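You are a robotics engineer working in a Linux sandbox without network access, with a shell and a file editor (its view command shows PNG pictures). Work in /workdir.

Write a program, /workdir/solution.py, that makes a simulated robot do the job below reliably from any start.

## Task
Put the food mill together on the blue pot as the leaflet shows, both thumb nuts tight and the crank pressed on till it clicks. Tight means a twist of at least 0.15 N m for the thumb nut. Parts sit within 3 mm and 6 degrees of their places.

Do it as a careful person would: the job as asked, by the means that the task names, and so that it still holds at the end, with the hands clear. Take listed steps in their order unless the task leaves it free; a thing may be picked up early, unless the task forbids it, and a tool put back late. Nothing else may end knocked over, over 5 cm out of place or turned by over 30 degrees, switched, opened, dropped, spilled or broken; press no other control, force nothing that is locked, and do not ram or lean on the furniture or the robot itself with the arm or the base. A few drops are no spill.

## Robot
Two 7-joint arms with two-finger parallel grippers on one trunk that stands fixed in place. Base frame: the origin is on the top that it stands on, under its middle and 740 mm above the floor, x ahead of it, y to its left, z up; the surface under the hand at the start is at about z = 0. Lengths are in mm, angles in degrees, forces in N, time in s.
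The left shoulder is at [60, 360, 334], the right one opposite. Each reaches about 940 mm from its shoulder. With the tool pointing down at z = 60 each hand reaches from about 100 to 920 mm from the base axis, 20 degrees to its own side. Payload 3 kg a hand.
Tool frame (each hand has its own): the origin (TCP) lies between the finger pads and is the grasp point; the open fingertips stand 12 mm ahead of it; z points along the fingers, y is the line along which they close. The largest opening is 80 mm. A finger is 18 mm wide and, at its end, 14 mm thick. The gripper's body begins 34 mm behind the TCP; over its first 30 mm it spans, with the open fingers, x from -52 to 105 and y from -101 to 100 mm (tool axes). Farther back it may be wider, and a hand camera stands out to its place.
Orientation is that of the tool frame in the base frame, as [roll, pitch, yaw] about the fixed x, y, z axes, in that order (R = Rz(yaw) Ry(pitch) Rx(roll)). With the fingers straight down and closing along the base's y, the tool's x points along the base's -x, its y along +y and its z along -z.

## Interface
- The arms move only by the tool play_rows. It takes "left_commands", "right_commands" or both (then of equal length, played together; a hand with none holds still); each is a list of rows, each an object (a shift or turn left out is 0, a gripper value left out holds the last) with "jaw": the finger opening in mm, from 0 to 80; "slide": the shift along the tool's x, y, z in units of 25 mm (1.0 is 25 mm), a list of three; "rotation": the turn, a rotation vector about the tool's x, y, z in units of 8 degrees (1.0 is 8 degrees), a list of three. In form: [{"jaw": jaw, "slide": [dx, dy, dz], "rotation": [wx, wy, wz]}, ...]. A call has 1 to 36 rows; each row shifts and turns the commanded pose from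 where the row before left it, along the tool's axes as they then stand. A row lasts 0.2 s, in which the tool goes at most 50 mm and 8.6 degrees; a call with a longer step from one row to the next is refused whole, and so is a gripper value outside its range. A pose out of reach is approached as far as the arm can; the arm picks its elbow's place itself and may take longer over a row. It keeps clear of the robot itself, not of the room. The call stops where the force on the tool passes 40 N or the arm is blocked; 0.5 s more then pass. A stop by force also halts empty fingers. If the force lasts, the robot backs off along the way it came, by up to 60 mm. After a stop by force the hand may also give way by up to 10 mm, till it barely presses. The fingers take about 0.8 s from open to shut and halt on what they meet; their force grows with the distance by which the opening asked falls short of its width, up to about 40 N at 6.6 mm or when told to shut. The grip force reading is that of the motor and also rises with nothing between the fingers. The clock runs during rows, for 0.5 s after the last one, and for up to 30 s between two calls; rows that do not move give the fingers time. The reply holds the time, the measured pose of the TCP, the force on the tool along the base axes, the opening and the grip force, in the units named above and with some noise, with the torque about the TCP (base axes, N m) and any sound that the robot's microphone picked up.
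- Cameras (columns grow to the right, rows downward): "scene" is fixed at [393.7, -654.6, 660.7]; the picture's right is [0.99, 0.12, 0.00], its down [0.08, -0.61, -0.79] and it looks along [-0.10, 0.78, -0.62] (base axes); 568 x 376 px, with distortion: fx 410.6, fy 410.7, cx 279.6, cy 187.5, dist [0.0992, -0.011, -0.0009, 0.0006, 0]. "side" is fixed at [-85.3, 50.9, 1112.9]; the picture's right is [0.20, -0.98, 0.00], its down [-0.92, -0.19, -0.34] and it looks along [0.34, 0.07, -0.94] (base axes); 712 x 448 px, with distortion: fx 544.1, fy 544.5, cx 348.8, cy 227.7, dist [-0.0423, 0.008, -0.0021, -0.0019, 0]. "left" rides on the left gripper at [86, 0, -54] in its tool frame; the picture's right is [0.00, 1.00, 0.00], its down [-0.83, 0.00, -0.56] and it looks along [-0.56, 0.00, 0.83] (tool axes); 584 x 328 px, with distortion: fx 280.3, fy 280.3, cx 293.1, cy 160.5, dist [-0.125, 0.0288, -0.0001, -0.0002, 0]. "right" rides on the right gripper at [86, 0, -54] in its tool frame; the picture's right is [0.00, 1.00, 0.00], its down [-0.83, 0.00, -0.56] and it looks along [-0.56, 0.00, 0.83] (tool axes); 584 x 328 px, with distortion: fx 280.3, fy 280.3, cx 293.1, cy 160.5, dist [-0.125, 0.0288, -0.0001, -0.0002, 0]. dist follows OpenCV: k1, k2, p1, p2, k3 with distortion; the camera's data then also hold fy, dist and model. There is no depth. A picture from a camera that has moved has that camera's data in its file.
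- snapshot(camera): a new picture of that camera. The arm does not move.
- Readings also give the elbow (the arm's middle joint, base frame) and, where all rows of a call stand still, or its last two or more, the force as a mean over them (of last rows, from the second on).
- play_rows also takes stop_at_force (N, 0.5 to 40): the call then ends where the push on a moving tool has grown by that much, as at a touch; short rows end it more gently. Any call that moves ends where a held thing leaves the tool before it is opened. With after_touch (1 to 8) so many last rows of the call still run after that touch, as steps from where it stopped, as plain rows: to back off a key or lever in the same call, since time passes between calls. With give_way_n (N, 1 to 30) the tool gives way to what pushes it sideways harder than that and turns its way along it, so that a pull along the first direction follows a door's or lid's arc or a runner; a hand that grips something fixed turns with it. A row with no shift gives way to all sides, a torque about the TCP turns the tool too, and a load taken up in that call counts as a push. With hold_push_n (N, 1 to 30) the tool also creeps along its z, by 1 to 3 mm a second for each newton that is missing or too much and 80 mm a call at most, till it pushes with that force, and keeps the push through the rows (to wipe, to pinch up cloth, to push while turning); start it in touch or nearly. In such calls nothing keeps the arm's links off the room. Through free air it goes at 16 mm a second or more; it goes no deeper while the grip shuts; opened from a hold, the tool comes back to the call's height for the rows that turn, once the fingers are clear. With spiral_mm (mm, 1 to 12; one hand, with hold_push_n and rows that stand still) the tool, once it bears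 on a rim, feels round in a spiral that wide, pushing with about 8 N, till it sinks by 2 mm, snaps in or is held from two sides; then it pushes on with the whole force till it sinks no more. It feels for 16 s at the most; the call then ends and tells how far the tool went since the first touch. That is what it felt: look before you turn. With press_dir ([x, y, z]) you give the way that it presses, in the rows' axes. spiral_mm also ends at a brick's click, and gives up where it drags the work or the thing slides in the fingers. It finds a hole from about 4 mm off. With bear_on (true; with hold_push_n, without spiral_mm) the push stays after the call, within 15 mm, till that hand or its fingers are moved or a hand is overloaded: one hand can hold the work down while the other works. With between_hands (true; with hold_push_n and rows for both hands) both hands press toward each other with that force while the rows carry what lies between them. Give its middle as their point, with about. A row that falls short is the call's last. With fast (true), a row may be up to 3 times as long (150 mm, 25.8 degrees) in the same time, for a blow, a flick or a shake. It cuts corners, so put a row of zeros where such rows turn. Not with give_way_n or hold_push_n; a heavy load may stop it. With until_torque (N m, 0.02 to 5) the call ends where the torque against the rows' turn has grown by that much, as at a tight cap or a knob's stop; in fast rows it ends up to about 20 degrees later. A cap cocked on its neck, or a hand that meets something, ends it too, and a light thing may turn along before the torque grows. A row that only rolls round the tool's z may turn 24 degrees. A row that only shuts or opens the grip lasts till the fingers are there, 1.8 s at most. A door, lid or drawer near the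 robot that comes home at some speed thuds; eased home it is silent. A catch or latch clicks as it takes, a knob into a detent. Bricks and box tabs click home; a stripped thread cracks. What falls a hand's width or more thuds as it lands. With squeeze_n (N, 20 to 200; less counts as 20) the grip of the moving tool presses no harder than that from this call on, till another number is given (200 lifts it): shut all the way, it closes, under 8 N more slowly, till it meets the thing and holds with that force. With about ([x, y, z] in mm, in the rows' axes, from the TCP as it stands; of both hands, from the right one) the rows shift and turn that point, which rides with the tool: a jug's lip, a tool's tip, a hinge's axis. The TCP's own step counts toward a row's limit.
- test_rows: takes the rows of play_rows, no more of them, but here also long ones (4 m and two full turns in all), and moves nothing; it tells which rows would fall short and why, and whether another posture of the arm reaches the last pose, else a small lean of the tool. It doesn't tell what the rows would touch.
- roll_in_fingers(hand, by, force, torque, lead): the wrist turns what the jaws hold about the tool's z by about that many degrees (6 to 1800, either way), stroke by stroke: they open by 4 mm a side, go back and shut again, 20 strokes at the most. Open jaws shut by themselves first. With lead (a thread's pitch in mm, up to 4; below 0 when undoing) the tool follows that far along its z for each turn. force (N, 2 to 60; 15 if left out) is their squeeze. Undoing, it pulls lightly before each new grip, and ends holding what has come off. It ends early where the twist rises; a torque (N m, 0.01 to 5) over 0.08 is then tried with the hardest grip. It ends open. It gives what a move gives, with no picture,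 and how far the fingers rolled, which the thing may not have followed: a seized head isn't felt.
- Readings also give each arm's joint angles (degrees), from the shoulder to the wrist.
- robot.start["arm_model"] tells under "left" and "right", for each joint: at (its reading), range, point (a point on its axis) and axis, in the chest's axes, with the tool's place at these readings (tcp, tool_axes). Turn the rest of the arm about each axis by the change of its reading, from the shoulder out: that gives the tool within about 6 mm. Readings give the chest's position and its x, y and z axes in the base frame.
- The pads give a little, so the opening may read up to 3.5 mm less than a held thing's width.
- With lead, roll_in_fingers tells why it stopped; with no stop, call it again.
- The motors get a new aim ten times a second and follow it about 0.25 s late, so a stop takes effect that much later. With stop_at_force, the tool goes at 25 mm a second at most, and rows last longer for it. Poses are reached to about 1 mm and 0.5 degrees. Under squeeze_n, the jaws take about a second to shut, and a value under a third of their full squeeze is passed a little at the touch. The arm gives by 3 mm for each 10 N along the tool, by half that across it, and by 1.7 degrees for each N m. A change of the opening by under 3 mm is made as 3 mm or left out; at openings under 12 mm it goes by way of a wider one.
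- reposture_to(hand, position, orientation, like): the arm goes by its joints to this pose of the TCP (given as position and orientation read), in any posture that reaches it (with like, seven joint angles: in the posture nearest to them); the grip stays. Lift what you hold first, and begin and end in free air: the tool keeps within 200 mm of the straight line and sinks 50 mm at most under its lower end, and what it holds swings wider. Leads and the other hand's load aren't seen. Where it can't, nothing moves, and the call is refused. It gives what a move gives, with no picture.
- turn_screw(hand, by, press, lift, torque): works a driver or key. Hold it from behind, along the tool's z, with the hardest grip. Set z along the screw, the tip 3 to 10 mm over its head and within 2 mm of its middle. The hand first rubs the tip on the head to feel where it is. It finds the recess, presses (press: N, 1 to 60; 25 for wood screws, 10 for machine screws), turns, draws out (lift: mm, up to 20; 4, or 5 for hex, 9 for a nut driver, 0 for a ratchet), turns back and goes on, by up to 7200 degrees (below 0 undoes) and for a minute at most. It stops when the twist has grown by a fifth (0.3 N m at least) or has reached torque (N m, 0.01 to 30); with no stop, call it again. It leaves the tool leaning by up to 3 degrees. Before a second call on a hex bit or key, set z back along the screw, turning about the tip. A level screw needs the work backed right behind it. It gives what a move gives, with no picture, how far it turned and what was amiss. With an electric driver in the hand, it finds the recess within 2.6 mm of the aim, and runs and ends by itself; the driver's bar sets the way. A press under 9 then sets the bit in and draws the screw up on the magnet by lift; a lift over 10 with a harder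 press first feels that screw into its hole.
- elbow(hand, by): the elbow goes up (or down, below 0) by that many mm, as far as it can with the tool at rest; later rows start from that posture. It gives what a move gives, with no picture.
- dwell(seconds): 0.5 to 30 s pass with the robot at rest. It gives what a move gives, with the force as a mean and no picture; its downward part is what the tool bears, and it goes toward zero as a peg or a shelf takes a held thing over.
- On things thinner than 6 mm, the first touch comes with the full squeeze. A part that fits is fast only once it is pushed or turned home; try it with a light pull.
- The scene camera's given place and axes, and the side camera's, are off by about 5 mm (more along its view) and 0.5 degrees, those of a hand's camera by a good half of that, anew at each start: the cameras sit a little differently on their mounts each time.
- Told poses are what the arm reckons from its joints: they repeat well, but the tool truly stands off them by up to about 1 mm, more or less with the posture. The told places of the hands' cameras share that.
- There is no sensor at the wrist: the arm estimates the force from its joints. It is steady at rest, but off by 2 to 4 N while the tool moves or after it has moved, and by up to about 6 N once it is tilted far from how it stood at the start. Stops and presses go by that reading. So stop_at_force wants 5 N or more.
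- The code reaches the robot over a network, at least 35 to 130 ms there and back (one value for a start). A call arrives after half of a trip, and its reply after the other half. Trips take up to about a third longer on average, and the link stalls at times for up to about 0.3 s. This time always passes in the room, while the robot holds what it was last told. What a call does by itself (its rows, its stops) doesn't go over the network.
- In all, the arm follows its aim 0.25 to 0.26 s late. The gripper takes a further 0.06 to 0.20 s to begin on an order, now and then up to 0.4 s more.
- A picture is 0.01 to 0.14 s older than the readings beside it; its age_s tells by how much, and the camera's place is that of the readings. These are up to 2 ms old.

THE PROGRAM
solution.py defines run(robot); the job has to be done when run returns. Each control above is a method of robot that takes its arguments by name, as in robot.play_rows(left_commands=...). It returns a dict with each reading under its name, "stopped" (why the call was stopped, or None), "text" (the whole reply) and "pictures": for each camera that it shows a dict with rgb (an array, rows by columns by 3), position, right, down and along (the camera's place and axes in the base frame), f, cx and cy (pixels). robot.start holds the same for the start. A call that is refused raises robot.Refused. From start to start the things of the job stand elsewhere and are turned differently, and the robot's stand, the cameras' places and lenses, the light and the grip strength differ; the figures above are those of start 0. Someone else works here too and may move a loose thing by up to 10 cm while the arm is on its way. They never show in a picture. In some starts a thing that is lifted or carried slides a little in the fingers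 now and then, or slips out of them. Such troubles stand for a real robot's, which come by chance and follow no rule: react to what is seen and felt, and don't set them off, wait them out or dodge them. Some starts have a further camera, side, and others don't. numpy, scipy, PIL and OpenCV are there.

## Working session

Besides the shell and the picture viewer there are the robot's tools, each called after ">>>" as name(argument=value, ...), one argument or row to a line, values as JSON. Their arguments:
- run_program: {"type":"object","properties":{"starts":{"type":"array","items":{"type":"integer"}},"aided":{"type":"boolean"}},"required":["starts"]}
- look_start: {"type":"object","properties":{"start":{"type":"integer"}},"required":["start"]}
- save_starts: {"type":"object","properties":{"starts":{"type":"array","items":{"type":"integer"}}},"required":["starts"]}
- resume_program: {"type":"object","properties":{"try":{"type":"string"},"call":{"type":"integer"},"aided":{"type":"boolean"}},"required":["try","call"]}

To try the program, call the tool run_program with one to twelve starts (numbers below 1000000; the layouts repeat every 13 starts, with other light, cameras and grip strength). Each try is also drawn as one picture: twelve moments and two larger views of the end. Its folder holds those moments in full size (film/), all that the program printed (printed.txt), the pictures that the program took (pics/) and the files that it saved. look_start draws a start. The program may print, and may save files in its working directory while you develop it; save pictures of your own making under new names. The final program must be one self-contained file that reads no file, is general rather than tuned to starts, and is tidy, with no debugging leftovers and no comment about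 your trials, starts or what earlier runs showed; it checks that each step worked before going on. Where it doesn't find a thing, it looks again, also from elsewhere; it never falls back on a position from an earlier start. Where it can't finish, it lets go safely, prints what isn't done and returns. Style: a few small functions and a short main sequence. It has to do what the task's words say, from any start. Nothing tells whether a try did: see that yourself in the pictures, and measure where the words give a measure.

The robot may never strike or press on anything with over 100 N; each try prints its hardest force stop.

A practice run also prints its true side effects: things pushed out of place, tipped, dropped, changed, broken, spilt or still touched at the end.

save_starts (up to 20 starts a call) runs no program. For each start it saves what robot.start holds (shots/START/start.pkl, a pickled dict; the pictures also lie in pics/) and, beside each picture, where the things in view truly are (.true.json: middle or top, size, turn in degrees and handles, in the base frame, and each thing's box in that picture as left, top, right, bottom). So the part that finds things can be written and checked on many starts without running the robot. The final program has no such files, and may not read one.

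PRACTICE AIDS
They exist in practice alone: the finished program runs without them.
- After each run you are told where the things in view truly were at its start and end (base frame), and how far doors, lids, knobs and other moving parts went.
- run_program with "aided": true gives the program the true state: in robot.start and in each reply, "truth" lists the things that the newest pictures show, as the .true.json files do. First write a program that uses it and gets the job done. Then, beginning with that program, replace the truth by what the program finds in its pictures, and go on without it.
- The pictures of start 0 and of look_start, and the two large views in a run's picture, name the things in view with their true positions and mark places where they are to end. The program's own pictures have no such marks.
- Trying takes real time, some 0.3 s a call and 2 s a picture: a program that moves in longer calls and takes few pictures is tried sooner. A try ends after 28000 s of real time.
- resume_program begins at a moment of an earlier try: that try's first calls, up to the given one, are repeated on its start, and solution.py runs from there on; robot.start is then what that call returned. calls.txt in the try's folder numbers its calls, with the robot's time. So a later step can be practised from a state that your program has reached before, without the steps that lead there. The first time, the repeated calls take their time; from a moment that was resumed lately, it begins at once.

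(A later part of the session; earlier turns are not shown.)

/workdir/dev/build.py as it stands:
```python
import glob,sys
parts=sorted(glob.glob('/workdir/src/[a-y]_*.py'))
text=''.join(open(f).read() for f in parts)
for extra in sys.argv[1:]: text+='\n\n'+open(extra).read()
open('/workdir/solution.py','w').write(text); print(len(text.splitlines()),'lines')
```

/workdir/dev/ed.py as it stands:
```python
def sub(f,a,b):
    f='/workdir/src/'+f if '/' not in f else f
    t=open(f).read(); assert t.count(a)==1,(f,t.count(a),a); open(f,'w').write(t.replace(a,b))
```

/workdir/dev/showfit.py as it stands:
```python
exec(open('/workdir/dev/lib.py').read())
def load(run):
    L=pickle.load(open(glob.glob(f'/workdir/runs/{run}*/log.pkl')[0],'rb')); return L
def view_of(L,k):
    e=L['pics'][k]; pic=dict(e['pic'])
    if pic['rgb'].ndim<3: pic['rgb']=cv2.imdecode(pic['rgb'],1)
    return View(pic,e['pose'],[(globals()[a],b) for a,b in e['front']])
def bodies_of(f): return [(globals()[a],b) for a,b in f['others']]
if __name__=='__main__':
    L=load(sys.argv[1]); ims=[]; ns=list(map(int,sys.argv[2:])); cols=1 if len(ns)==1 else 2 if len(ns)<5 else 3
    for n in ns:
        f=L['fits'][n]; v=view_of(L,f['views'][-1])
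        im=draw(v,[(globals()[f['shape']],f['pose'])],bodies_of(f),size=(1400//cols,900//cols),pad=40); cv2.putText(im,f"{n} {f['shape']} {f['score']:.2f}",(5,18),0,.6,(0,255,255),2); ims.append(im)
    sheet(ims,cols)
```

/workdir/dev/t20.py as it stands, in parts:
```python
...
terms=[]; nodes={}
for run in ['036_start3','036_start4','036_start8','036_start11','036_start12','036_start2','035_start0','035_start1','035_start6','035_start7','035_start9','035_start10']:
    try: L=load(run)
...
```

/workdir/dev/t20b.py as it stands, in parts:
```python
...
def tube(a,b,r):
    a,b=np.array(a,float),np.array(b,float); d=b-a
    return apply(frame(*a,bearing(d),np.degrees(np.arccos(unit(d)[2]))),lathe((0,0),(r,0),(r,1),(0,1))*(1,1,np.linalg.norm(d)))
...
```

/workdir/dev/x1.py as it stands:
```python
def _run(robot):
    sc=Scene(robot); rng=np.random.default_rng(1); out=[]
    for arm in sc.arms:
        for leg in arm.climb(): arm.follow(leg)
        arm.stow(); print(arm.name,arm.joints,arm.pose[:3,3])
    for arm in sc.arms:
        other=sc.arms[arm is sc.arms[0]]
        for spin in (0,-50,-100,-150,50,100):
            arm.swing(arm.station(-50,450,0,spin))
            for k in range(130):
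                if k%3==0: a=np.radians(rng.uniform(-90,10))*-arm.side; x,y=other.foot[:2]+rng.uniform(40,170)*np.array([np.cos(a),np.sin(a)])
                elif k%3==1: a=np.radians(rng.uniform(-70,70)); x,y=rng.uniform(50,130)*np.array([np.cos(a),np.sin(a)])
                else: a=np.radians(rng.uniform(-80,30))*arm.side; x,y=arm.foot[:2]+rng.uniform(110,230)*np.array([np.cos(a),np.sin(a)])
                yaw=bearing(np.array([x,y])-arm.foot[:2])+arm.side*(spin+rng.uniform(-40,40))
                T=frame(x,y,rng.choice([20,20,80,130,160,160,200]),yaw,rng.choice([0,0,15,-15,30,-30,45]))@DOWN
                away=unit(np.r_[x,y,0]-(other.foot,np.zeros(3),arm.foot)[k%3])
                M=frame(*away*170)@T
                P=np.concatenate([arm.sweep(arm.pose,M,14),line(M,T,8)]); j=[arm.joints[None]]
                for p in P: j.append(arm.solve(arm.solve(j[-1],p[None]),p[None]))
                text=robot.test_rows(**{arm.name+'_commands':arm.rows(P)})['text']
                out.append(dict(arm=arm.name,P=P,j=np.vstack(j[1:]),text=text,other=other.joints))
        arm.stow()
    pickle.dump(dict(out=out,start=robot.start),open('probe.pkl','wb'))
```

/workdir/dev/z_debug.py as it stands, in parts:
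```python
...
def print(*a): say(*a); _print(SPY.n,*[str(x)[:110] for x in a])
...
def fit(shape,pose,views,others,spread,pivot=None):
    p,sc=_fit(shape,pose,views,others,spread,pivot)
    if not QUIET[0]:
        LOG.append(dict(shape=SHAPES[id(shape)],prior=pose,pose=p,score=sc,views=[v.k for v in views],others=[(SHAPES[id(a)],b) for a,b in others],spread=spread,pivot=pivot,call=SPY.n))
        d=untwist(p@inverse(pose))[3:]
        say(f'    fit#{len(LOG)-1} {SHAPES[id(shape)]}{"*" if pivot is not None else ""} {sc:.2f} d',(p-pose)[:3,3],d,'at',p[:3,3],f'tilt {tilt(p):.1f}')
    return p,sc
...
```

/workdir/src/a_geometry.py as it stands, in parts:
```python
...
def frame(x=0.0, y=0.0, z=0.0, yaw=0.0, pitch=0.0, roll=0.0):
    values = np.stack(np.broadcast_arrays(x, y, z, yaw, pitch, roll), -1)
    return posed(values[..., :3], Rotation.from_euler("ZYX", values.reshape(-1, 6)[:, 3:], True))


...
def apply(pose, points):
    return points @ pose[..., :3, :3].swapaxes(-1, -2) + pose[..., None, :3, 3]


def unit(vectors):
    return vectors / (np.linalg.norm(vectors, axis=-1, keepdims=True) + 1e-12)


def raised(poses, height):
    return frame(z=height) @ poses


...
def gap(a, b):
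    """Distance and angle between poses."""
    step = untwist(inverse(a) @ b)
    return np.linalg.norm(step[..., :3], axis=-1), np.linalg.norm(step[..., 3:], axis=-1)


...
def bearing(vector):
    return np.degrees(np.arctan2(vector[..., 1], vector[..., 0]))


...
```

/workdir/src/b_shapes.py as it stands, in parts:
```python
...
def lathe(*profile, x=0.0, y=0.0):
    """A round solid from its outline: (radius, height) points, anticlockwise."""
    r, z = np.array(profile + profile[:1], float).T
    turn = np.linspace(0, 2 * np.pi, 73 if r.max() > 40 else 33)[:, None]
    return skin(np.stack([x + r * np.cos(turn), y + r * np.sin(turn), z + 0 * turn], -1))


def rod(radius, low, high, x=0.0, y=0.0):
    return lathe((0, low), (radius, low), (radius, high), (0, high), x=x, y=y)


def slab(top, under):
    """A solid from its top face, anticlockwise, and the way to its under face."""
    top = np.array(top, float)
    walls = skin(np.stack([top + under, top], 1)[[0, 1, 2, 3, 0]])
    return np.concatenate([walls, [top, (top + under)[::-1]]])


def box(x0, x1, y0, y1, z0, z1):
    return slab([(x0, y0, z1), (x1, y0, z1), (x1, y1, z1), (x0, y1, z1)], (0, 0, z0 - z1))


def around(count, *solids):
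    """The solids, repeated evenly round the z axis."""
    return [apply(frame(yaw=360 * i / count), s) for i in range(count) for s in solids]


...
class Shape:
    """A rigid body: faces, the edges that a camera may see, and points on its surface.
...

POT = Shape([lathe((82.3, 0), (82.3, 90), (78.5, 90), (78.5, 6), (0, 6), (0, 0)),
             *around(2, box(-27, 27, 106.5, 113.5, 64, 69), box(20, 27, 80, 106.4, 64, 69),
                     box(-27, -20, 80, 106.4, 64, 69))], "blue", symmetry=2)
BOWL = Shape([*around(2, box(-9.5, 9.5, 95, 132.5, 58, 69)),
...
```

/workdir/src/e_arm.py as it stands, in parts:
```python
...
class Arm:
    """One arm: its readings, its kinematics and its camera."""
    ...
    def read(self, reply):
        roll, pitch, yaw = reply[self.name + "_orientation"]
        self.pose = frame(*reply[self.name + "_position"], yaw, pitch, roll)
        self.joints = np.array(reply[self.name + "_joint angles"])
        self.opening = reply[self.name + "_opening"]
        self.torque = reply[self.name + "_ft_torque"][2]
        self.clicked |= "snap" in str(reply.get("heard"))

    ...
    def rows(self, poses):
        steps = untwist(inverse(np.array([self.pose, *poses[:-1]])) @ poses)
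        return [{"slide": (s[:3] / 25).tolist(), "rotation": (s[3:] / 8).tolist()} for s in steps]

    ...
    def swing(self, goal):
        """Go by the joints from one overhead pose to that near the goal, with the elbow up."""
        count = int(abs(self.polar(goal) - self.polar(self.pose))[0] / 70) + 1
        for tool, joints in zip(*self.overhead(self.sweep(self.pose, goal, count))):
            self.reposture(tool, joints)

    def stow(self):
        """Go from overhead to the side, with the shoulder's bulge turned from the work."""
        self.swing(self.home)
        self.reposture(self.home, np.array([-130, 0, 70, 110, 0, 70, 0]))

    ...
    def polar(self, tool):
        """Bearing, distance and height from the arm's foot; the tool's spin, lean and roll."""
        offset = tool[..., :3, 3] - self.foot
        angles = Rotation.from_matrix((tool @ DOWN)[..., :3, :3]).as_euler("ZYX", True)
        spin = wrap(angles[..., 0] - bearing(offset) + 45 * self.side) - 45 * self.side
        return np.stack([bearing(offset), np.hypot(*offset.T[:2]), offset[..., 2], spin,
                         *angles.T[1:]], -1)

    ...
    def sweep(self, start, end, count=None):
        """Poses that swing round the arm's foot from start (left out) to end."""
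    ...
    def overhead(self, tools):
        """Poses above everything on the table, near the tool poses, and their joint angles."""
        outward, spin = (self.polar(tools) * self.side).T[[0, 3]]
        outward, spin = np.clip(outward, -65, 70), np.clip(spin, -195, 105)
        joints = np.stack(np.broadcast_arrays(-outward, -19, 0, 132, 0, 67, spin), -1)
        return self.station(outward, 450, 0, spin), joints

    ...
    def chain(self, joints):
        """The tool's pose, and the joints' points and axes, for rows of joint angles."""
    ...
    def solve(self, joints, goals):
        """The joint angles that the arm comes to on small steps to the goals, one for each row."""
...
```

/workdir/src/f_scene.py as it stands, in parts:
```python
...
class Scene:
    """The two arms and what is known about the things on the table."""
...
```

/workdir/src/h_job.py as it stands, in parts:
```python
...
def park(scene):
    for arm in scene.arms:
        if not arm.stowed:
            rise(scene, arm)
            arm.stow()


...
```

```bash
cd /workdir && export OMP_NUM_THREADS=1 OPENBLAS_NUM_THREADS=1 && cp -r src src_bak2 && python - <<'E'
exec(open('dev/ed.py').read())
sub('b_shapes.py','''def slab(top, under):''','''def tube(start, end, radius):
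    way = np.subtract(end, start)
    lying = frame(*start, bearing(way), np.degrees(np.arccos(unit(way)[2])))
    return apply(lying, rod(radius, 0, np.linalg.norm(way)))


def slab(top, under):''')
sub('b_shapes.py','''POT = Shape([lathe((82.3, 0), (82.3, 90), (78.5, 90), (78.5, 6), (0, 6), (0, 0)),
             *around(2, box(-27, 27, 106.5, 113.5, 64, 69), box(20, 27, 80, 106.4, 64, 69),
                     box(-27, -20, 80, 106.4, 64, 69))], "blue", symmetry=2)''','''BEAD = [(80.9 + 2.3 * np.cos(a), 87.7 + 2.3 * np.sin(a)) for a in np.radians(range(-54, 235, 36))]
POT = Shape([lathe((0, 0), (77, 0), (80.6, 1.6), (82.2, 5.5), *BEAD, (78.8, 5.7), (0, 5.7)),
             *around(2, tube((-21.6, 109.8, 69), (21.6, 109.8, 69), 3.8),
                     *(tube((26 * s, 77, 66), (21.6 * s, 109.8, 69), 3.8) for s in (1, -1)))],
            "blue", symmetry=2)''')
E
cat > dev/t21.py <<'E'
exec(open('/workdir/dev/showfit.py').read().split("if __name__")[0])
terms=pickle.load(open('v/potviews.pkl','rb')); rng=np.random.default_rng(1)
print(len(POT.faces),len(POT.middles))
for spread in [(2,2,1,.4,.4,1.5),(2,2,.3,.1,.1,1.5),(2,2,.1,.03,.03,1.5)]:
    E=[]
    for t in terms:
        p,s=fit(POT,t['T']@frame(*rng.normal(size=2)*1,0,rng.normal()),[t['view']],[b for b in t['others']],spread)
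        E.append([*(p-t['T'])[:3,3],gap(p,t['T'])[1],s,t['n'][1]>60])
    E=np.array(E)
    for late in (0,1):
        e=E[E[:,5]==late]; d=np.hypot(*e.T[:2]); print(spread,late,len(e),'rms',np.sqrt((d**2).mean()).round(2),'max',d.max().round(2),'ang',e[:,3].max().round(2),'score',e[:,4].mean().round(2),e[:,4].min().round(2))
E
python dev/t21.py
```

```text
1584 11192
(2, 2, 1, 0.4, 0.4, 1.5) 0 48 rms 0.76 max 1.71 ang 2.05 score 0.76 0.64
(2, 2, 1, 0.4, 0.4, 1.5) 1 26 rms 0.85 max 1.6 ang 0.7 score 0.78 0.72
(2, 2, 0.3, 0.1, 0.1, 1.5) 0 48 rms 0.77 max 1.68 ang 0.79 score 0.76 0.63
(2, 2, 0.3, 0.1, 0.1, 1.5) 1 26 rms 0.87 max 1.53 ang 0.53 score 0.78 0.71
(2, 2, 0.1, 0.03, 0.03, 1.5) 0 48 rms 0.8 max 1.69 ang 2.47 score 0.75 0.63
(2, 2, 0.1, 0.03, 0.03, 1.5) 1 26 rms 0.88 max 1.51 ang 0.51 score 0.78 0.72
```

```bash
cd /workdir && for s in 3 11; do echo == $s; awk '/STEP 12/,/STEP 13/' runs/036_start$s/log.txt | grep -v search | cut -c1-210; done; echo == 2; awk '/STEP 12/,/STEP 13/' runs/036_start2/log.txt | grep -v search | cut -c1-200
```

```text
== 3
[696 1363s] STEP 12 mount crank [('bowl', 622.0, 81.0, 108.0, -8.0), (' pot', 622.0, 82.0, 45.0, 172.0)]
[700 1375s] plan crank seat None
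[700 1375s] plan crank shift 21.6 right (r729 z18 s-50 l-31) -> (r755 z32 s116 l60)
[705 1386s]     fit#140 CRANK 0.71 d [ 0.3 -0.3 -0.6] [-0.4 -0.3  0.5] at [334.5 384.9   9. ] tilt 91.1
[708 1389s]     fit#141 CRANK 0.62 d [ 0.8  0.1 -0.4] [-0.5  0.2 -1. ] at [335.3 385.    9.2] tilt 90.7
[708 1389s]     fit#142 CRANK 0.67 d [-0.5 -0.2 -0.5] [-0.7 -0.1  0.1] at [334.7 384.7   9.2] tilt 90.9
[709 1392s]   feel False left [ 0.7  0.2 -0.1] F [-0.6, 1.3, -0.2]
[710 1394s]   shut 20.2
[715 1408s]     fit#143 CRANK* 0.56 d [-0.2  0.  -1.3] [ 0.  -1.4 -0.6] at [397.9 261.1  49.3] tilt 1.1
[715 1408s]     fit#144 CRANK* 0.57 d [-0.1 -0.3 -1.8] [-0.6 -1.6 -0.8] at [398.  260.8  48.7] tilt 1.3
[715 1408s]     fit#145 CRANK* 0.58 d [-0.2 -0.3 -1.8] [-0.6 -1.7 -0.9] at [397.9 260.7  48.8] tilt 1.4
[716 1414s]   feel False left [  0.6  -0.9 -25. ] F [0.2, 1.6, -0.9]
[722 1428s] plan crank seat 3.1 right (r759 z27 s26 l0) -> (r757 z188 s-43 l0)
[727 1448s]     fit#146 CRANK 0.18 d [ 2.6  1.2 -0.1] [-0.   0.1 -7.8] at [402.1 262.1  -0.1] tilt 0.1
[727 1448s] Setback: the crank isn't where it was
[775 1516s] plan crank seat None
[775 1516s] plan crank shift None
[775 1516s] plan crank shift None
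[775 1516s] plan crank shift 15.0 right (r692 z16 s85 l1) -> (r690 z16 s163 l1)
[780 1551s]     fit#147 CRANK 0.68 d [-0.5 -0.5 -0.2] [-0.3 -0.2 -1. ] at [387.  247.8   9.5] tilt 91.3
[784 1555s]     fit#148 CRANK 0.72 d [-0.   0.3  0.2] [-0.5 -0.5 -0.6] at [387.  248.1   9.9] tilt 91.7
[784 1555s]     fit#149 CRANK 0.70 d [ 0.2 -0.3  0.6] [-0.7 -0.4  0.3] at [387.2 247.8  10.3] tilt 91.7
[785 1558s]   feel False left [-0.7 -0.3  0.8] F [0.0, 0.9, -0.3]
[786 1560s]   shut 17.1
[789 1564s]     fit#150 CRANK* 0.69 d [0.7 0.5 0.5] [ 0.9 -0.7 -0.1] at [401.1 260.1  60.6] tilt 92.3
[789 1564s]     fit#151 CRANK* 0.69 d [0.9 0.7 0.8] [ 1.  -0.9  0. ] at [401.3 260.3  60.8] tilt 92.5
[789 1564s]     fit#152 CRANK* 0.69 d [0.6 0.5 0.6] [ 1.1 -2.   0.7] at [401.1 260.1  60.6] tilt 93.4
[790 1571s]   stop: play_rows stopped in row 26 (right hand): the force on the tool changed by as much as was asked; the
[790 1571s]   feel True left [-0.1 -0.6 -2.1] F [0.2, 0.6, -0.2]
[796 1585s] plan crank seat None
[796 1585s] plan crank shift 19.6 right (r697 z19 s-23 l-31) -> (r653 z31 s121 l60)
[801 1598s]     fit#153 CRANK 0.69 d [-0.6 -0.4 -0.3] [0.3 0.1 0.2] at [399.4 260.2   9.3] tilt 91.1
[804 1602s]     fit#154 CRANK 0.62 d [-1.7 -0.2 -0. ] [0.5 0.5 3.5] at [397.6 260.    9.6] tilt 91.1
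[804 1602s]     fit#155 CRANK 0.66 d [ 1.9  0.5 -0.6] [ 0.   0.4 -2.9] at [399.5 260.5   9. ] tilt 90.8
[805 1605s]   feel False left [ 1.  -0.4 -0.2] F [0.4, 1.0, -0.6]
[806 1607s]   shut 20.3
[810 1615s]     fit#156 CRANK* 0.60 d [-0.8  0.1 -1.3] [-0.  -1.4  0.9] at [399.1 260.7  49.8] tilt 1.3
[810 1615s]     fit#157 CRANK* 0.61 d [-0.7  0.4 -1.8] [ 0.4 -1.5  1.1] at [399.1 261.   49.2] tilt 1.5
[810 1615s]     fit#158 CRANK* 0.61 d [-0.7  0.4 -1.9] [ 0.5 -1.6  1.2] at [399.1 261.1  49.2] tilt 1.6
[811 1621s]   stop: play_rows stopped in row 26 (right hand): the force on the tool changed by as much as was asked; the
[811 1621s]   feel True left [ 0.4 -0.6 -0.3] F [0.3, 0.1, 1.3]
[817 1635s] plan crank seat 3.3 right (r657 z27 s51 l0) -> (r677 z187 s-29 l0)
[822 1654s]     fit#159 CRANK 0.62 d [-0.1 -0.2  0.3] [ 0.2 -0.1  0.1] at [399.5 260.2   0.3] tilt 0.2
[826 1657s]     fit#160 CRANK 0.63 d [-1.2  2.5 -1.3] [ 0.1 -0.3  0.7] at [398.4 262.7  -1.3] tilt 0.4
[826 1657s]     fit#161 CRANK 0.63 d [ 1.  -3.1  0.8] [-0.1 -0.3 -0.6] at [399.4 259.6   0.8] tilt 0.4
[827 1660s]   feel False left [ 0.4  0.4 -0.2] F [-0.3, 0.6, 0.5]
[828 1662s]   shut 21.2
[832 1668s]     fit#162 CRANK* 0.65 d [ 1.2 -0.5 -1.9] [ 0.4  0.5 -1. ] at [626.2  83.1 192.3] tilt 0.7
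[832 1668s]     fit#163 CRANK* 0.68 d [ 1.8 -0.4 -2.3] [ 0.3  0.5 -1.1] at [626.8  83.1 191.9] tilt 0.7
[832 1668s]     fit#164 CRANK* 0.68 d [ 1.9 -0.4 -2.3] [ 0.3  0.5 -1.1] at [626.8  83.1 191.9] tilt 0.7
[832 1668s]     fit#165 BOWL 0.69 d [-0.8  0.1  0.2] [ 0.2 -0.2 -0.4] at [622.1  81.8  60.2] tilt 0.2
[832 1668s]     fit#166 PADDLE 0.59 d [-2.1 -0.1 -0. ] [-0.4  0.  -1.4] at [621.9  81.2  67. ] tilt 0.4
[834 1670s]     fit#167 CRANK* 0.64 d [ 1.3 -0.6 -2. ] [ 0.4  0.5 -1.1] at [621.8  81.7 179.9] tilt 0.1
[834 1670s]     fit#168 CRANK* 0.66 d [ 1.9 -0.6 -2.3] [ 0.3  0.5 -1.2] at [622.5  81.8 179.5] tilt 0.2
[834 1670s]     fit#169 CRANK* 0.66 d [ 1.9 -0.5 -2.3] [ 0.3  0.5 -1.2] at [622.5  81.8 179.5] tilt 0.2
[834 1670s]     fit#170 BOWL 0.67 d [-0.1  0.1  0. ] [ 0.1 -0.2 -0.1] at [622.1  81.8  60. ] tilt 0.2
[834 1670s]     fit#171 PADDLE 0.60 d [-0.2 -0.  -0. ] [-0.1  0.1  0.2] at [621.6  81.3  67. ] tilt 0.1
[838 1674s]   feel False left [-0.6 -0.6 -0.9] F [0.0, 1.2, 0.6]
[839 1674s]     fit#172 CRANK* 0.62 d [ 1.3 -0.7 -1.9] [-0.   0.5 -1. ] at [622.4  82.  160.7] tilt 0.5
[839 1674s]     fit#173 CRANK* 0.64 d [ 2.  -0.6 -2.3] [ 0.1  0.4 -1.2] at [623.1  82.  160.4] tilt 0.5
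[839 1674s]     fit#174 CRANK* 0.64 d [ 2.1 -0.6 -2.3] [ 0.2  0.4 -1.2] at [623.2  82.1 160.3] tilt 0.5
[839 1674s]     fit#175 BOWL 0.68 d [-0.4  0.   0.3] [-0.   0.1 -0.3] at [621.6  81.8  60.3] tilt 0.1
[839 1674s]     fit#176 PADDLE 0.60 d [0.6 0.2 0.1] [-0.2 -0.1  0.7] at [621.8  81.5  67.1] tilt 0.2
[842 1678s]     fit#177 BOWL 0.70 d [ 0.3 -0.  -0. ] [ 0.2 -0.2  0.3] at [622.   81.8  60. ] tilt 0.3
[842 1678s]     fit#178 CRANK 0.67 d [ 0.7  0.2 -0.8] [ 0.7 -0.3 -0.9] at [622.1  81.7 160.1] tilt 0.7
[842 1678s] STEP 13 press_crank [('bowl', 622.0, 81.0, 108.0, -8.0), (' pot', 622.0, 82.0, 45.0, 172.0)]
== 11
[772 1542s] STEP 12 mount crank [('bowl', 284.0, 173.0, 108.0, -76.0), (' pot', 282.0, 173.0, 45.0, -76.0)]
[776 1552s] plan crank seat None
[776 1552s] plan crank shift 21.8 left (r621 z19 s-20 l-31) -> (r464 z31 s29 l60)
[781 1564s]     fit#160 CRANK 0.69 d [ 0.  -0.2 -0.5] [-0.4  0.2  0.8] at [ 281.6 -275.7    9.1] tilt 91.4
[784 1567s]     fit#161 CRANK 0.66 d [ 1.5 -0.1 -1.2] [ 0.7 -0.7  1.9] at [ 283.2 -275.8    8.4] tilt 90.3
[784 1567s]     fit#162 CRANK 0.66 d [-0.4 -0.2 -1. ] [ 0.3 -0.6 -0.5] at [ 282.8 -276.     8.7] tilt 90.7
[785 1571s]   feel False left [-0.1 -0.6  0.1] F [1.5, 1.5, 1.1]
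[786 1572s]   shut 20.6
[788 1576s]   stop: play_rows stopped in row 6 (left hand): the held thing left the tool; the commanded pose is now the 
[788 1576s] Setback: the crank slipped out of the fingers
[836 1651s] plan crank seat None
[836 1651s] plan crank shift 21.8 left (r516 z19 s-19 l-31) -> (r421 z32 s-14 l60)
[841 1685s]     fit#163 CRANK 0.71 d [ 0.8 -0.8 -0.7] [-0.4  0.2  1.2] at [ 284.7 -162.     8.9] tilt 91.4
[845 1688s]     fit#164 CRANK 0.65 d [ 0.5  0.  -1.2] [ 0.6 -0.6  1.5] at [ 285.2 -162.     8.4] tilt 90.4
[845 1688s]     fit#165 CRANK 0.68 d [-0.  -0.3 -1.2] [ 0.3 -0.6 -0.1] at [ 285.2 -162.2    8.5] tilt 90.7
[846 1692s]   feel False left [-0.4 -0.7  1.1] F [2.0, 0.8, 0.6]
[847 1693s]   shut 20.5
[851 1700s]     fit#166 CRANK* 0.67 d [ 0.8 -0.7  2.4] [ 0.5 -1.3  0.4] at [220.5 -40.5  52.2] tilt 1.1
[851 1700s]     fit#167 CRANK* 0.69 d [ 0.7 -0.7  2.6] [ 0.5 -1.2  0.5] at [220.4 -40.5  52.4] tilt 0.9
[851 1700s]     fit#168 CRANK* 0.69 d [ 0.7 -0.7  2.6] [ 0.5 -1.1  0.5] at [220.4 -40.5  52.4] tilt 0.9
[852 1710s]   stop: play_rows stopped in row 27 (left hand): the arm was blocked (forearm on something outside); the com
[852 1710s]   feel True left [-2.7  1.2 -7.5] F [0.6, 0.8, 1.5]
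[858 1724s] plan crank seat 6.4 right (r358 z18 s-23 l8) -> (r578 z182 s77 l8)
[863 1746s]     fit#169 CRANK 0.21 d [-3.3 -4.9 -0. ] [ 0.1 -0.   4.5] at [219.8 -45.8  -0. ] tilt 0.1
[863 1746s] Setback: the crank isn't where it was
[911 1820s] plan crank seat None
[911 1820s] plan crank shift 22.1 left (r463 z19 s-193 l-31) -> (r488 z31 s-69 l60)
[916 1847s]     fit#170 CRANK 0.68 d [ 1.2  3.6 -2.2] [-0.4 -0.5 -0.8] at [227.3 -53.4   7.5] tilt 90.6
[920 1850s]     fit#171 CRANK 0.62 d [ 0.1 -1.1 -0.9] [-0.5 -0.8 -1.4] at [227.5 -54.5   8.7] tilt 90.5
[920 1850s]     fit#172 CRANK 0.64 d [-0.5 -0.4 -0.8] [-0.2 -0.4  1.2] at [227.  -55.    8.9] tilt 90.8
[921 1854s]   feel False left [0.3 0.7 0.5] F [1.1, 1.2, 1.8]
[922 1855s]   shut 20.3
[927 1865s]     fit#173 CRANK* 0.66 d [-0.9 -0.3  0.3] [0.1 0.5 0.2] at [219.7 -40.8  49.5] tilt 0.4
[927 1865s]     fit#174 CRANK* 0.67 d [-0.9 -0.3  0.3] [0.  0.5 0.1] at [219.7 -40.8  49.5] tilt 0.5
[927 1865s]     fit#175 CRANK* 0.67 d [-0.9 -0.3  0.3] [0.  0.5 0.1] at [219.7 -40.7  49.5] tilt 0.5
[928 1871s]   feel False left [ -0.2   0.7 -25.6] F [1.8, 2.6, 2.1]
[934 1885s] plan crank seat 6.3 right (r357 z18 s12 l8) -> (r578 z181 s-23 l8)
[939 1903s]     fit#176 CRANK 0.69 d [-4.3  9.3 -1.5] [ 0.1  0.  -4.2] at [215.3 -31.6  -1.5] tilt 0.1
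[943 1906s]     fit#177 CRANK 0.74 d [-0.   0.1 -1.2] [-0.3  0.7 -0.1] at [215.3 -31.5  -1.2] tilt 0.8
[943 1906s]     fit#178 CRANK 0.74 d [-0.  -0.1 -1.2] [-0.3  0.5 -0. ] at [215.3 -31.6  -1.2] tilt 0.6
[944 1909s]   feel False left [0.3 0.3 0.1] F [-1.3, 2.6, 4.7]
[945 1911s]   shut 17.1
[950 1917s]     fit#179 CRANK* 0.71 d [-0.6 -0.4 -0.4] [-0.   0.9  0.4] at [285.2 171.1 194.6] tilt 0.8
[950 1917s]     fit#180 CRANK* 0.71 d [-0.6 -0.4 -0.5] [-0.   0.9  0.4] at [285.2 171.1 194.6] tilt 0.8
[950 1917s]     fit#181 CRANK* 0.71 d [-0.6 -0.4 -0.5] [-0.   0.9  0.4] at [285.2 171.1 194.6] tilt 0.8
[950 1917s]     fit#182 BOWL 0.81 d [ 1.2 -1.9  0.2] [-0.  -0.1  0.2] at [284.1 172.8  60.2] tilt 0.1
[950 1917s]     fit#183 PADDLE 0.65 d [-0.5 -0.7 -0.1] [ 0.   0.  -0.5] at [283.9 171.4  66.9] tilt 0.0
[952 1918s]     fit#184 CRANK* 0.75 d [-0.6 -0.4 -0.5] [-0.1  0.6  0.6] at [284.3 171.2 179.2] tilt 0.3
[952 1918s]     fit#185 CRANK* 0.75 d [-0.6 -0.4 -0.5] [-0.1  0.6  0.6] at [284.3 171.2 179.2] tilt 0.3
[952 1918s]     fit#186 CRANK* 0.75 d [-0.6 -0.4 -0.5] [-0.1  0.6  0.6] at [284.3 171.2 179.2] tilt 0.3
[952 1918s]     fit#187 BOWL 0.83 d [-0.1  0.2  0.1] [ 0.1 -0.1 -0. ] at [283.9 173.   60.1] tilt 0.2
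[952 1918s]     fit#188 PADDLE 0.68 d [ 0.1 -0.2 -0.1] [-0.1  0.1 -0.1] at [283.9 171.4  66.9] tilt 0.1
[956 1923s]   feel False left [-0.5 -0.8 -1. ] F [-2.2, 1.6, 4.4]
[957 1923s]     fit#189 CRANK* 0.76 d [-0.5 -0.3 -0.6] [-0.3  1.  -0.1] at [284.6 172.5 160.5] tilt 0.5
[957 1923s]     fit#190 CRANK* 0.76 d [-0.5 -0.3 -0.6] [-0.3  1.  -0.1] at [284.6 172.5 160.5] tilt 0.5
[957 1923s]     fit#191 CRANK* 0.76 d [-0.6 -0.4 -0.5] [-0.3  0.8  0.1] at [284.6 172.4 160.6] tilt 0.4
[957 1923s]     fit#192 BOWL 0.84 d [-0.1 -0.1  0.3] [ 0.  -0.1 -0.1] at [283.8 172.9  60.3] tilt 0.1
[957 1923s]     fit#193 PADDLE 0.67 d [ 0.2  0.  -0.1] [-0.1 -0.  -0.5] at [284.  171.3  66.9] tilt 0.1
[960 1927s]     fit#194 BOWL 0.84 d [0.3 0.2 0.1] [ 0.1 -0.3  0.1] at [284.1 173.1  60.1] tilt 0.3
[960 1927s]     fit#195 CRANK 0.76 d [ 1.2 -0.3 -0.8] [ 0.6  0.8 -1.1] at [285.1 171.2 160.3] tilt 1.0
[960 1927s] STEP 13 press_crank [('bowl', 284.0, 173.0, 108.0, -76.0), (' pot', 282.0, 173.0, 45.0, -76.0)]
== 2
[855 1726s] STEP 12 mount crank [('bowl', 466.0, 3.0, 108.0, -6.0), (' pot', 468.0, 1.0, 45.0, 175.0)]
[859 1735s] plan crank seat None
[859 1735s] plan crank shift None
[859 1735s] plan crank shift 22.3 left (r629 z17 s16 l6) -> (r615 z17 s-71 l6)
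[865 1747s]     fit#152 CRANK 0.74 d [-0.5  0.6 -1.5] [ 0.2 -0.1  0.6] at [634.1  66.4   8.1] tilt 91.1
[868 1750s]     fit#153 CRANK 0.78 d [-0.4  0.7 -0.9] [-0.3  0.1  0.1] at [633.7  67.1   8.7] tilt 91.0
[868 1750s]     fit#154 CRANK 0.77 d [ 0.  -0.1 -1. ] [-0.2  0.1 -0. ] at [633.8  67.    8.7] tilt 90.9
[869 1753s]   feel False left [-1.3 -0.5 -0.4] F [-1.6, -0.7, 1.2]
[870 1755s]   shut 17.1
[874 1762s]     fit#155 CRANK* 0.68 d [ 0.2 -0.1  0.5] [-0.4 -0.5  0.7] at [641.3 140.3  59.2] tilt 91.3
[874 1762s]     fit#156 CRANK* 0.68 d [ 0.1 -0.1  0.5] [-0.5 -0.6  0.8] at [641.2 140.3  59.2] tilt 91.4
[874 1762s]     fit#157 CRANK* 0.68 d [0.3 0.1 0.6] [-0.4 -0.6  0.9] at [641.4 140.5  59.4] tilt 91.3
[875 1768s]   feel False left [ 1.4 -1.2 -1.7] F [-1.7, -0.1, -0.5]
[881 1781s] plan crank seat None
[881 1781s] plan crank shift 24.0 left (r553 z19 s-70 l-31) -> (r673 z31 s108 l60)
[886 1791s]     fit#158 CRANK 0.71 d [ 8.2 -0.1 -0.3] [-0.2  0.6 -0.7] at [646.7 141.    9.3] tilt 91.2
[890 1795s]     fit#159 CRANK 0.69 d [ 0.3 -1.  -0.9] [ 0.7 -0.3  0.5] at [647.  140.    8.8] tilt 90.3
[890 1795s]     fit#160 CRANK 0.71 d [ 0.1 -0.  -1. ] [ 0.5 -0.1  0.1] at [647.1 140.    8.7] tilt 90.5
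[891 1798s]   feel False left [0.3 1.  0.3] F [-0.3, 0.0, 3.2]
[892 1800s]   shut 20.4
[896 1809s]     fit#161 CRANK* 0.41 d [ 0.1 -2.9  0.1] [-1.7  0.3  1.3] at [640.1 137.1  50.6] tilt 1.7
[896 1809s]     fit#162 CRANK* 0.59 d [-0.3 -1.9 -0.6] [ 4.   0.4 -0.2] at [639.7 138.1  49.9] tilt 4.0
[896 1809s]     fit#163 CRANK* 0.60 d [-0.3 -1.7 -0.5] [ 4.7  0.6 -0.1] at [639.7 138.3  50. ] tilt 4.7
[897 1815s]   feel False left [-0.5 -0.4  0.1] F [-0.4, 0.7, 1.9]
[903 1828s] plan crank seat 2.9 left (r676 z27 s-171 l0) -> (r591 z190 s-157 l0)
[908 1846s]     fit#164 CRANK 0.64 d [-0.   0.3 -0.4] [-0.2  0.1  0. ] at [640.5 140.9  -0.4] tilt 0.3
[912 1849s]     fit#165 CRANK 0.60 d [-1.8 -0.1 -1.5] [-0.2  0.2 -0.2] at [638.6 140.8  -1.5] tilt 0.3
[912 1849s]     fit#166 CRANK 0.63 d [ 0.5  0.  -1.2] [-0.4  0.2 -0. ] at [639.2 140.8  -1.2] tilt 0.5
[913 1853s]   feel False left [-0.2 -0.7  0.1] F [-1.3, 1.0, 1.2]
[914 1854s]   shut 21.3
[916 1857s]   stop: play_rows stopped in row 2 (left hand): the held thing left the tool; the commanded pose is now the 
[916 1857s] Setback: the crank slipped out of the fingers
[916 1857s] END real 2413 cpu 320
[916 1857s] QUIT (debug limit)
```

```bash
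cd /workdir && ls runs/036_start3; sed -n 700,720p runs/036_start3/calls.txt | cut -c1-260; for s in 2 8; do echo == $s; grep -v "search\|fit#\|turn " runs/036_start$s/log.txt | cut -c1-170 | head -70; done
```

```text
calls.txt
film
film.png
log.pkl
log.txt
pics
printed.txt
scene_0.pkl
scene_104.pkl
scene_132.pkl
scene_160.pkl
scene_186.pkl
scene_214.pkl
scene_418.pkl
scene_448.pkl
scene_55.pkl
scene_669.pkl
scene_696.pkl
scene_78.pkl
scene_842.pkl
scene_854.pkl
solution.py
700 1375.0 s reposture_to
701 1376.5 s play_rows
702 1381.0 s reposture_to
703 1383.4 s reposture_to
704 1386.4 s play_rows
705 1386.5 s snapshot
706 1388.4 s play_rows
707 1389.1 s play_rows
708 1389.3 s snapshot
709 1392.5 s play_rows
710 1393.9 s play_rows
711 1395.4 s play_rows
712 1399.9 s play_rows
713 1404.7 s reposture_to
714 1407.9 s play_rows
715 1408.0 s snapshot
716 1414.0 s play_rows
717 1415.2 s play_rows
718 1416.7 s play_rows
719 1419.8 s play_rows
720 1422.3 s reposture_to
== 2
[0 0s] STEP 1 make_room []
[56 80s] plan thumb nut shift 13.7 left (r418 z18 s-152 l22) -> (r672 z19 s-95 l22)
[59 118s] Setback: there is no free way for the left hand
[106 190s] plan thumb nut shift 13.9 left (r418 z19 s-152 l22) -> (r672 z19 s-95 l22)
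[109 228s] Setback: there is no free way for the left hand
[156 298s] plan thumb nut shift 14.2 right (r493 z18 s144 l22) -> (r368 z19 s-2 l22)
[164 344s]   feel False left [-0.2 -0.4 -0.6] F [-0.1, 0.5, 0.6]
[165 346s]   shut 24.9
[172 364s]   feel False left [ 1.1  0.7 -0.5] F [-0.4, -0.6, 0.0]
[178 376s] STEP 2 mount bowl [('bowl', 576.0, -336.0, 48.0, -65.0), (' pot', 468.0, 1.0, 45.0, 175.0)]
[178 376s] plan bowl seat 3.1 left (r795 z66 s-64 l0) -> (r524 z126 s-10 l0)
[187 398s]   feel False left [-0.6  0.1  0.1] F [0.8, 2.0, 0.3]
[188 399s]   shut 2.1
[197 416s]   feel False left [-0.7 -0.2  0.2] F [2.4, 0.3, -4.5]
[201 420s] STEP 3 mount sieve disc [('bowl', 469.0, 1.0, 108.0, -5.0), (' pot', 468.0, 1.0, 45.0, 175.0)]
[205 431s] plan sieve disc seat 2.7 left (r582 z23 s-116 l-0) -> (r543 z87 s-124 l0)
[213 449s] Setback: the sieve disc isn't where it was
[261 520s] plan sieve disc seat 2.7 left (r608 z24 s-70 l0) -> (r546 z86 s-83 l0)
[271 566s]   feel False left [-0.4 -0.4 -0.3] F [-1.8, 0.1, 0.8]
[272 568s]   shut 17.1
[282 581s]   feel False left [-0.6  0.1  0.4] F [-0.6, 0.3, 0.2]
[286 585s] STEP 4 mount paddle [('bowl', 469.0, 1.0, 108.0, -5.0), (' pot', 468.0, 1.0, 45.0, 175.0)]
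[290 595s] plan paddle seat 5.5 left (r351 z81 s-14 l15) -> (r544 z149 s52 l15)
[299 613s]   feel False left [-1.  -0.   0.1] F [-2.5, 0.0, 2.0]
[300 614s]   shut 7.8
[310 631s]   feel False left [ 0.7  0.5 -1.9] F [-2.6, -0.1, 3.6]
[314 634s] STEP 5 mount spacer [('bowl', 469.0, 1.0, 108.0, -5.0), (' pot', 468.0, 1.0, 45.0, 175.0)]
[318 645s] plan spacer seat 4.8 left (r633 z15 s-137 l0) -> (r544 z132 s-133 l0)
[327 664s]   feel False left [ 0.   1.  -0.4] F [-0.3, 0.2, -0.6]
[328 666s]   shut 16.8
[338 682s]   feel False left [-0.1  0.2 -0.1] F [-0.9, 1.8, -0.5]
[342 686s] STEP 6 mount cross bar [('bowl', 469.0, 1.0, 108.0, -5.0), (' pot', 468.0, 1.0, 45.0, 175.0)]
[346 696s] plan cross bar seat 5.8 right (r700 z26 s31 l0) -> (r545 z147 s134 l0)
[356 715s]   feel False left [-0.2  0.3  0.5] F [1.1, 1.3, -0.3]
[357 717s]   shut 23.7
[366 734s]   feel False left [-0.7 -0.3 -2.6] F [2.0, 0.3, 0.9]
[370 738s] STEP 7 mount thumb nut [('bowl', 469.0, 1.0, 108.0, -5.0), (' pot', 468.0, 1.0, 45.0, 175.0)]
[374 748s] plan thumb nut seat 3.3 left (r673 z19 s-180 l0) -> (r469 z169 s-136 l0)
[382 773s]   feel False left [-0.4 -0.1  0.1] F [-0.8, 0.3, 0.2]
[383 775s]   shut 24.3
[392 787s]   stop: play_rows stopped in row 6 (left hand): the force on the tool changed by as much as was asked; the c
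[392 787s]   feel True left [-0.2  0.3 -2. ] F [-1.2, -0.1, 1.2]
[396 790s] STEP 8 tighten thumb nut [('bowl', 468.0, 2.0, 108.0, -5.0), (' pot', 468.0, 1.0, 45.0, 175.0)]
[406 815s]   feel False left [-0.4  0.1 -0.5] F [-0.9, 0.9, -0.7]
[579 1181s] STEP 9 mount thumb nut [('bowl', 468.0, -1.0, 108.0, -7.0), (' pot', 468.0, 1.0, 45.0, 175.0)]
[583 1192s] plan thumb nut seat 2.9 left (r482 z18 s38 l-0) -> (r625 z168 s51 l0)
[593 1213s]   feel False left [-0.1  0.4 -0.1] F [-0.3, 0.6, -1.4]
[594 1214s]   shut 24.6
[604 1226s]   stop: play_rows stopped in row 6 (left hand): the force on the tool changed by as much as was asked; the c
[604 1226s]   feel True left [ 0.5 -0.3 -1.8] F [0.6, 0.4, -0.3]
[608 1230s] STEP 10 tighten thumb nut [('bowl', 467.0, -1.0, 108.0, -7.0), (' pot', 468.0, 1.0, 45.0, 175.0)]
[618 1254s]   feel False left [0.7 1.1 0.7] F [0.1, 2.1, 0.7]
[811 1655s] STEP 11 centre_bowl [('bowl', 468.0, 3.0, 108.0, -11.0), (' pot', 468.0, 1.0, 45.0, 175.0)]
[815 1665s] plan bowl seat 3.1 left (r552 z125 s-9 l0) -> (r552 z125 s-9 l0)
[824 1683s]   feel False left [0.2 0.1 0.8] F [-2.7, 0.1, 1.9]
[825 1684s]   shut 2.1
[826 1687s]   feel False left [ 0.  -0.9  0.1] F [-1.8, 0.3, 2.3]
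[838 1703s]   feel False left [-0.6  0.4 -0.4] F [-3.8, 1.4, 0.8]
[839 1705s]   shut 2.1
[840 1706s]   feel False left [-0.2 -0.3  0.5] F [-2.9, -0.9, 2.8]
[851 1721s]   feel False left [ 0.4 -0.1 -0.2] F [-2.0, 0.4, 0.5]
[852 1723s]   shut 2.1
[853 1723s]   feel False left [-0.1 -0.9  0.3] F [-1.8, -0.2, 1.9]
[855 1726s] STEP 12 mount crank [('bowl', 466.0, 3.0, 108.0, -6.0), (' pot', 468.0, 1.0, 45.0, 175.0)]
[859 1735s] plan crank seat None
[859 1735s] plan crank shift None
[859 1735s] plan crank shift 22.3 left (r629 z17 s16 l6) -> (r615 z17 s-71 l6)
[869 1753s]   feel False left [-1.3 -0.5 -0.4] F [-1.6, -0.7, 1.2]
[870 1755s]   shut 17.1
[875 1768s]   feel False left [ 1.4 -1.2 -1.7] F [-1.7, -0.1, -0.5]
== 8
[0 0s] STEP 1 make_room []
[55 77s] plan thumb nut shift 8.8 left (r686 z19 s53 l15) -> (r610 z19 s41 l15)
[62 120s] Setback: the thumb nut isn't where it was
[111 194s] plan thumb nut shift 9.0 left (r686 z19 s73 l15) -> (r610 z19 s61 l15)
[120 238s] Setback: the thumb nut isn't where it was
[169 309s] plan thumb nut shift 9.1 left (r686 z19 s43 l15) -> (r610 z19 s31 l15)
[178 354s] Setback: the thumb nut isn't where it was
[227 430s] plan thumb nut shift 8.9 left (r686 z19 s53 l15) -> (r610 z19 s41 l15)
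[237 477s]   feel False left [ 0.1 -0.4 -0.1] F [0.5, -0.9, 0.7]
[238 478s]   shut 25.0
[242 488s]   feel False left [-0.3  0.5 -1.2] F [-1.6, -0.8, -0.2]
[248 501s] STEP 2 mount bowl [('bowl', 360.0, 116.0, 48.0, -8.0), (' pot', 357.0, -197.0, 45.0, -1.0)]
[248 501s] plan bowl seat 2.8 left (r425 z66 s-34 l0) -> (r627 z126 s-1 l0)
[258 519s]   feel False left [ 0.7 -0.1  1.5] F [-0.2, 1.1, -1.2]
[259 520s]   shut 2.0
[266 535s]   feel False left [ 0.   0.2 -1.3] F [0.2, -0.9, -3.5]
[270 538s] STEP 3 mount sieve disc [('bowl', 358.0, -199.0, 108.0, 0.0), (' pot', 357.0, -197.0, 45.0, -1.0)]
[274 549s] plan sieve disc seat 7.3 left (r667 z24 s-112 l-7) -> (r633 z84 s-98 l-7)
[284 570s]   feel False left [ -0.8  -0.6 -11.1] F [1.3, 1.5, 0.1]
[285 572s]   feel False left [ -0.8  -0.6 -11.2] F [1.4, 1.5, 0.1]
[286 573s]   shut 0.0
[286 573s] Setback: the fingers missed the sieve disc
[286 573s] END real 843 cpu 229
[286 573s] QUIT (debug limit)
```

```bash
cd /workdir && export OMP_NUM_THREADS=1 OPENBLAS_NUM_THREADS=1 && cat > dev/t22.py <<'E'
exec(open('/workdir/dev/showfit.py').read().split("if __name__")[0])
class Fake:
    def __init__(s,start): s.start=start
out=[]
for run,n,name in (('036_start3',143,'right'),('036_start3',156,'right'),('036_start11',166,'left'),('036_start11',173,'left')):
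    L=load(run); T=L['fits'][n]['pivot']; st=pickle.load(open('shots/3/start.pkl','rb')); arm=Arm(Fake(st),name)
    o,j=arm.overhead(T); j=j[None]
    for t in arm.sweep(o,T): j=arm.solve(j,t[None])
    print(run,n,arm.polar(T),T[:3,3])
    for dz in (0,-25,-50):
        G=raised(T,dz)[None]
        for _ in range(3): j=arm.solve(j,G)
        tools,piv,ax=arm.chain(j); print(dz,j[0].round(),piv[0,3:].round().tolist())
    out.append((name,T.tolist()))
print(arm.limits)
open('dev/x2.py','w').write('CASES='+repr(out)+'''
def _run(robot):
    sc=Scene(robot); park(sc)
    for name,T in CASES:
        T=np.array(T); arm=sc.arms[name=='right']; arm.swing(T)
        poses=[*arm.sweep(arm.pose,T,16),*[raised(T,-z) for z in range(5,56,5)]]
        _print(robot.test_rows(**{name+'_commands':arm.rows(poses)})['text'])
        arm.stow()
''')
E
python dev/t22.py && python dev/build.py dev/z_debug.py dev/x2.py
```

```text
036_start3 143 [ 64.13 754.86  83.4  115.77  59.7   -0.5 ] [389.4 319.2  83.4]
0 [ 77.  55.  -5.  81. -74.  55. -53.] [[134.0, -64.0, 450.0], [238.0, 247.0, 233.0], [238.0, 247.0, 233.0], [303.0, 318.0, 134.0]]
-25 [ 78.  58.  -6.  79. -74.  55. -52.] [[135.0, -58.0, 433.0], [239.0, 249.0, 210.0], [239.0, 249.0, 210.0], [303.0, 318.0, 109.0]]
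-50 [ 78.  61.  -6.  77. -75.  54. -50.] [[136.0, -53.0, 414.0], [239.0, 250.0, 186.0], [239.0, 250.0, 186.0], [303.0, 318.0, 84.0]]
036_start3 156 [ 59.41 653.2   82.8  120.79  59.9   -0.  ] [392.4 202.3  82.8]
0 [ 68.  39.   2. 108. -90.  55. -38.] [[156.0, -114.0, 525.0], [248.0, 147.0, 246.0], [248.0, 147.0, 246.0], [306.0, 202.0, 133.0]]
-25 [ 68.  43.   2. 106. -91.  55. -36.] [[160.0, -103.0, 510.0], [249.0, 149.0, 223.0], [249.0, 149.0, 223.0], [306.0, 202.0, 108.0]]
-50 [ 69.  46.   1. 104. -92.  55. -35.] [[163.0, -94.0, 493.0], [250.0, 152.0, 199.0], [250.0, 152.0, 199.0], [306.0, 202.0, 83.0]]
036_start11 166 [-75.97 419.61  82.7  -14.53  60.1   -0.8 ] [161.7 -47.1  82.7]
0 [ 74.  39.   7. 106. -11.  95.  -3.] [[123.0, 105.0, 527.0], [159.0, -183.0, 262.0], [159.0, -183.0, 262.0], [162.0, -134.0, 133.0]]
-25 [ 74.  42.   6. 105. -11.  93.  -3.] [[126.0, 95.0, 513.0], [159.0, -183.0, 237.0], [159.0, -183.0, 237.0], [162.0, -134.0, 108.0]]
-50 [ 74.  45.   6. 104. -12.  91.  -2.] [[128.0, 85.0, 497.0], [160.0, -183.0, 212.0], [160.0, -183.0, 212.0], [162.0, -134.0, 83.0]]
036_start11 173 [-66.23 488.    81.7  -68.17  59.9    0.5 ] [256.7 -86.6  81.7]
0 [ 75.  37.   8. 112. -48.  84. -22.] [[116.0, 112.0, 538.0], [135.0, -161.0, 256.0], [135.0, -161.0, 256.0], [196.0, -148.0, 132.0]]
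-25 [ 75.  40.   8. 111. -49.  82. -21.] [[119.0, 101.0, 523.0], [137.0, -162.0, 232.0], [137.0, -162.0, 232.0], [196.0, -148.0, 107.0]]
-50 [ 75.  43.   7. 109. -49.  81. -20.] [[122.0, 90.0, 507.0], [138.0, -163.0, 207.0], [138.0, -163.0, 207.0], [196.0, -148.0, 82.0]]
[[-164.  164.]
 [ -99.   99.]
 [-164.  164.]
 [   6.  174.]
 [-164.  164.]
 [ -33.  179.]
 [-209.  119.]]
1429 lines
```

>>> run_program(
  starts=[3],
  aided=true,
)

```text
start 3: the program ran to its end; ended at 79 s after 35 calls; force stops 0; side effects: none; picture: runs/037_start3/film.png
truly, at the start (base frame, mm): enamel pot middle [622.0, 82.0, 45.0], turned 172.0 degrees; mill bowl middle [925.0, 89.0, 48.0], turned -67.0 degrees; sieve disc middle [433.0, 236.0, 10.0], turned -97.0 degrees; mill paddle middle [84.0, 168.0, 52.0], turned -9.0 degrees; spacer sleeve middle [357.0, -109.0, 8.0], turned 20.0 degrees; cross bar middle [328.0, 29.0, 18.0], turned 179.0 degrees; thumb nut middle [224.0, 243.0, 8.0], turned 128.0 degrees; thumb nut middle [348.0, 124.0, 8.0], turned -102.0 degrees; mill crank middle [326.0, 349.0, 10.0], turned -72.0 degrees; leaflet middle [674.0, -263.0, 133.0], turned 176.0 degrees; bar rest middle [328.0, 29.0, 7.0], turned 179.0 degrees
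truly, at the end (base frame, mm): enamel pot middle [622.0, 82.0, 45.0], turned 172.0 degrees; mill bowl middle [925.0, 89.0, 48.0], turned -67.0 degrees; sieve disc middle [433.0, 236.0, 10.0], turned -97.0 degrees; mill paddle middle [84.0, 168.0, 52.0], turned -9.0 degrees; spacer sleeve middle [357.0, -109.0, 8.0], turned 20.0 degrees; cross bar middle [328.0, 29.0, 18.0], turned 179.0 degrees; thumb nut middle [224.0, 243.0, 8.0], turned 128.0 degrees; thumb nut middle [348.0, 124.0, 8.0], turned -102.0 degrees; mill crank middle [326.0, 349.0, 10.0], turned -72.0 degrees
right hand would fall short: row 22, 23, 24, 25, 26, 27 (row 22: the arm would meet the robot's body; short by 5.0 mm and 0.0 degrees; no clear posture reaches the last pose from here; it does with the tool turned by [8.0, 0.0, 13.0] degrees about the base axes)
every row is in reach
left hand would fall short: row 25, 26, 27 (row 25: the arm would meet the robot's body; short by 5.0 mm and 0.0 degrees; no clear posture reaches the last pose from here; it does with the tool turned by [0.0, 7.0, 13.0] degrees about the base axes)
left hand would fall short: row 22, 23, 24, 25, 26, 27 (row 22: the arm would meet the robot's body; short by 5.0 mm and 0.0 degrees; no clear posture reaches the last pose from here; it does with the tool turned by [-5.0, -5.0, -13.0] degrees about the base axes)
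35 END real 39 cpu 1
```

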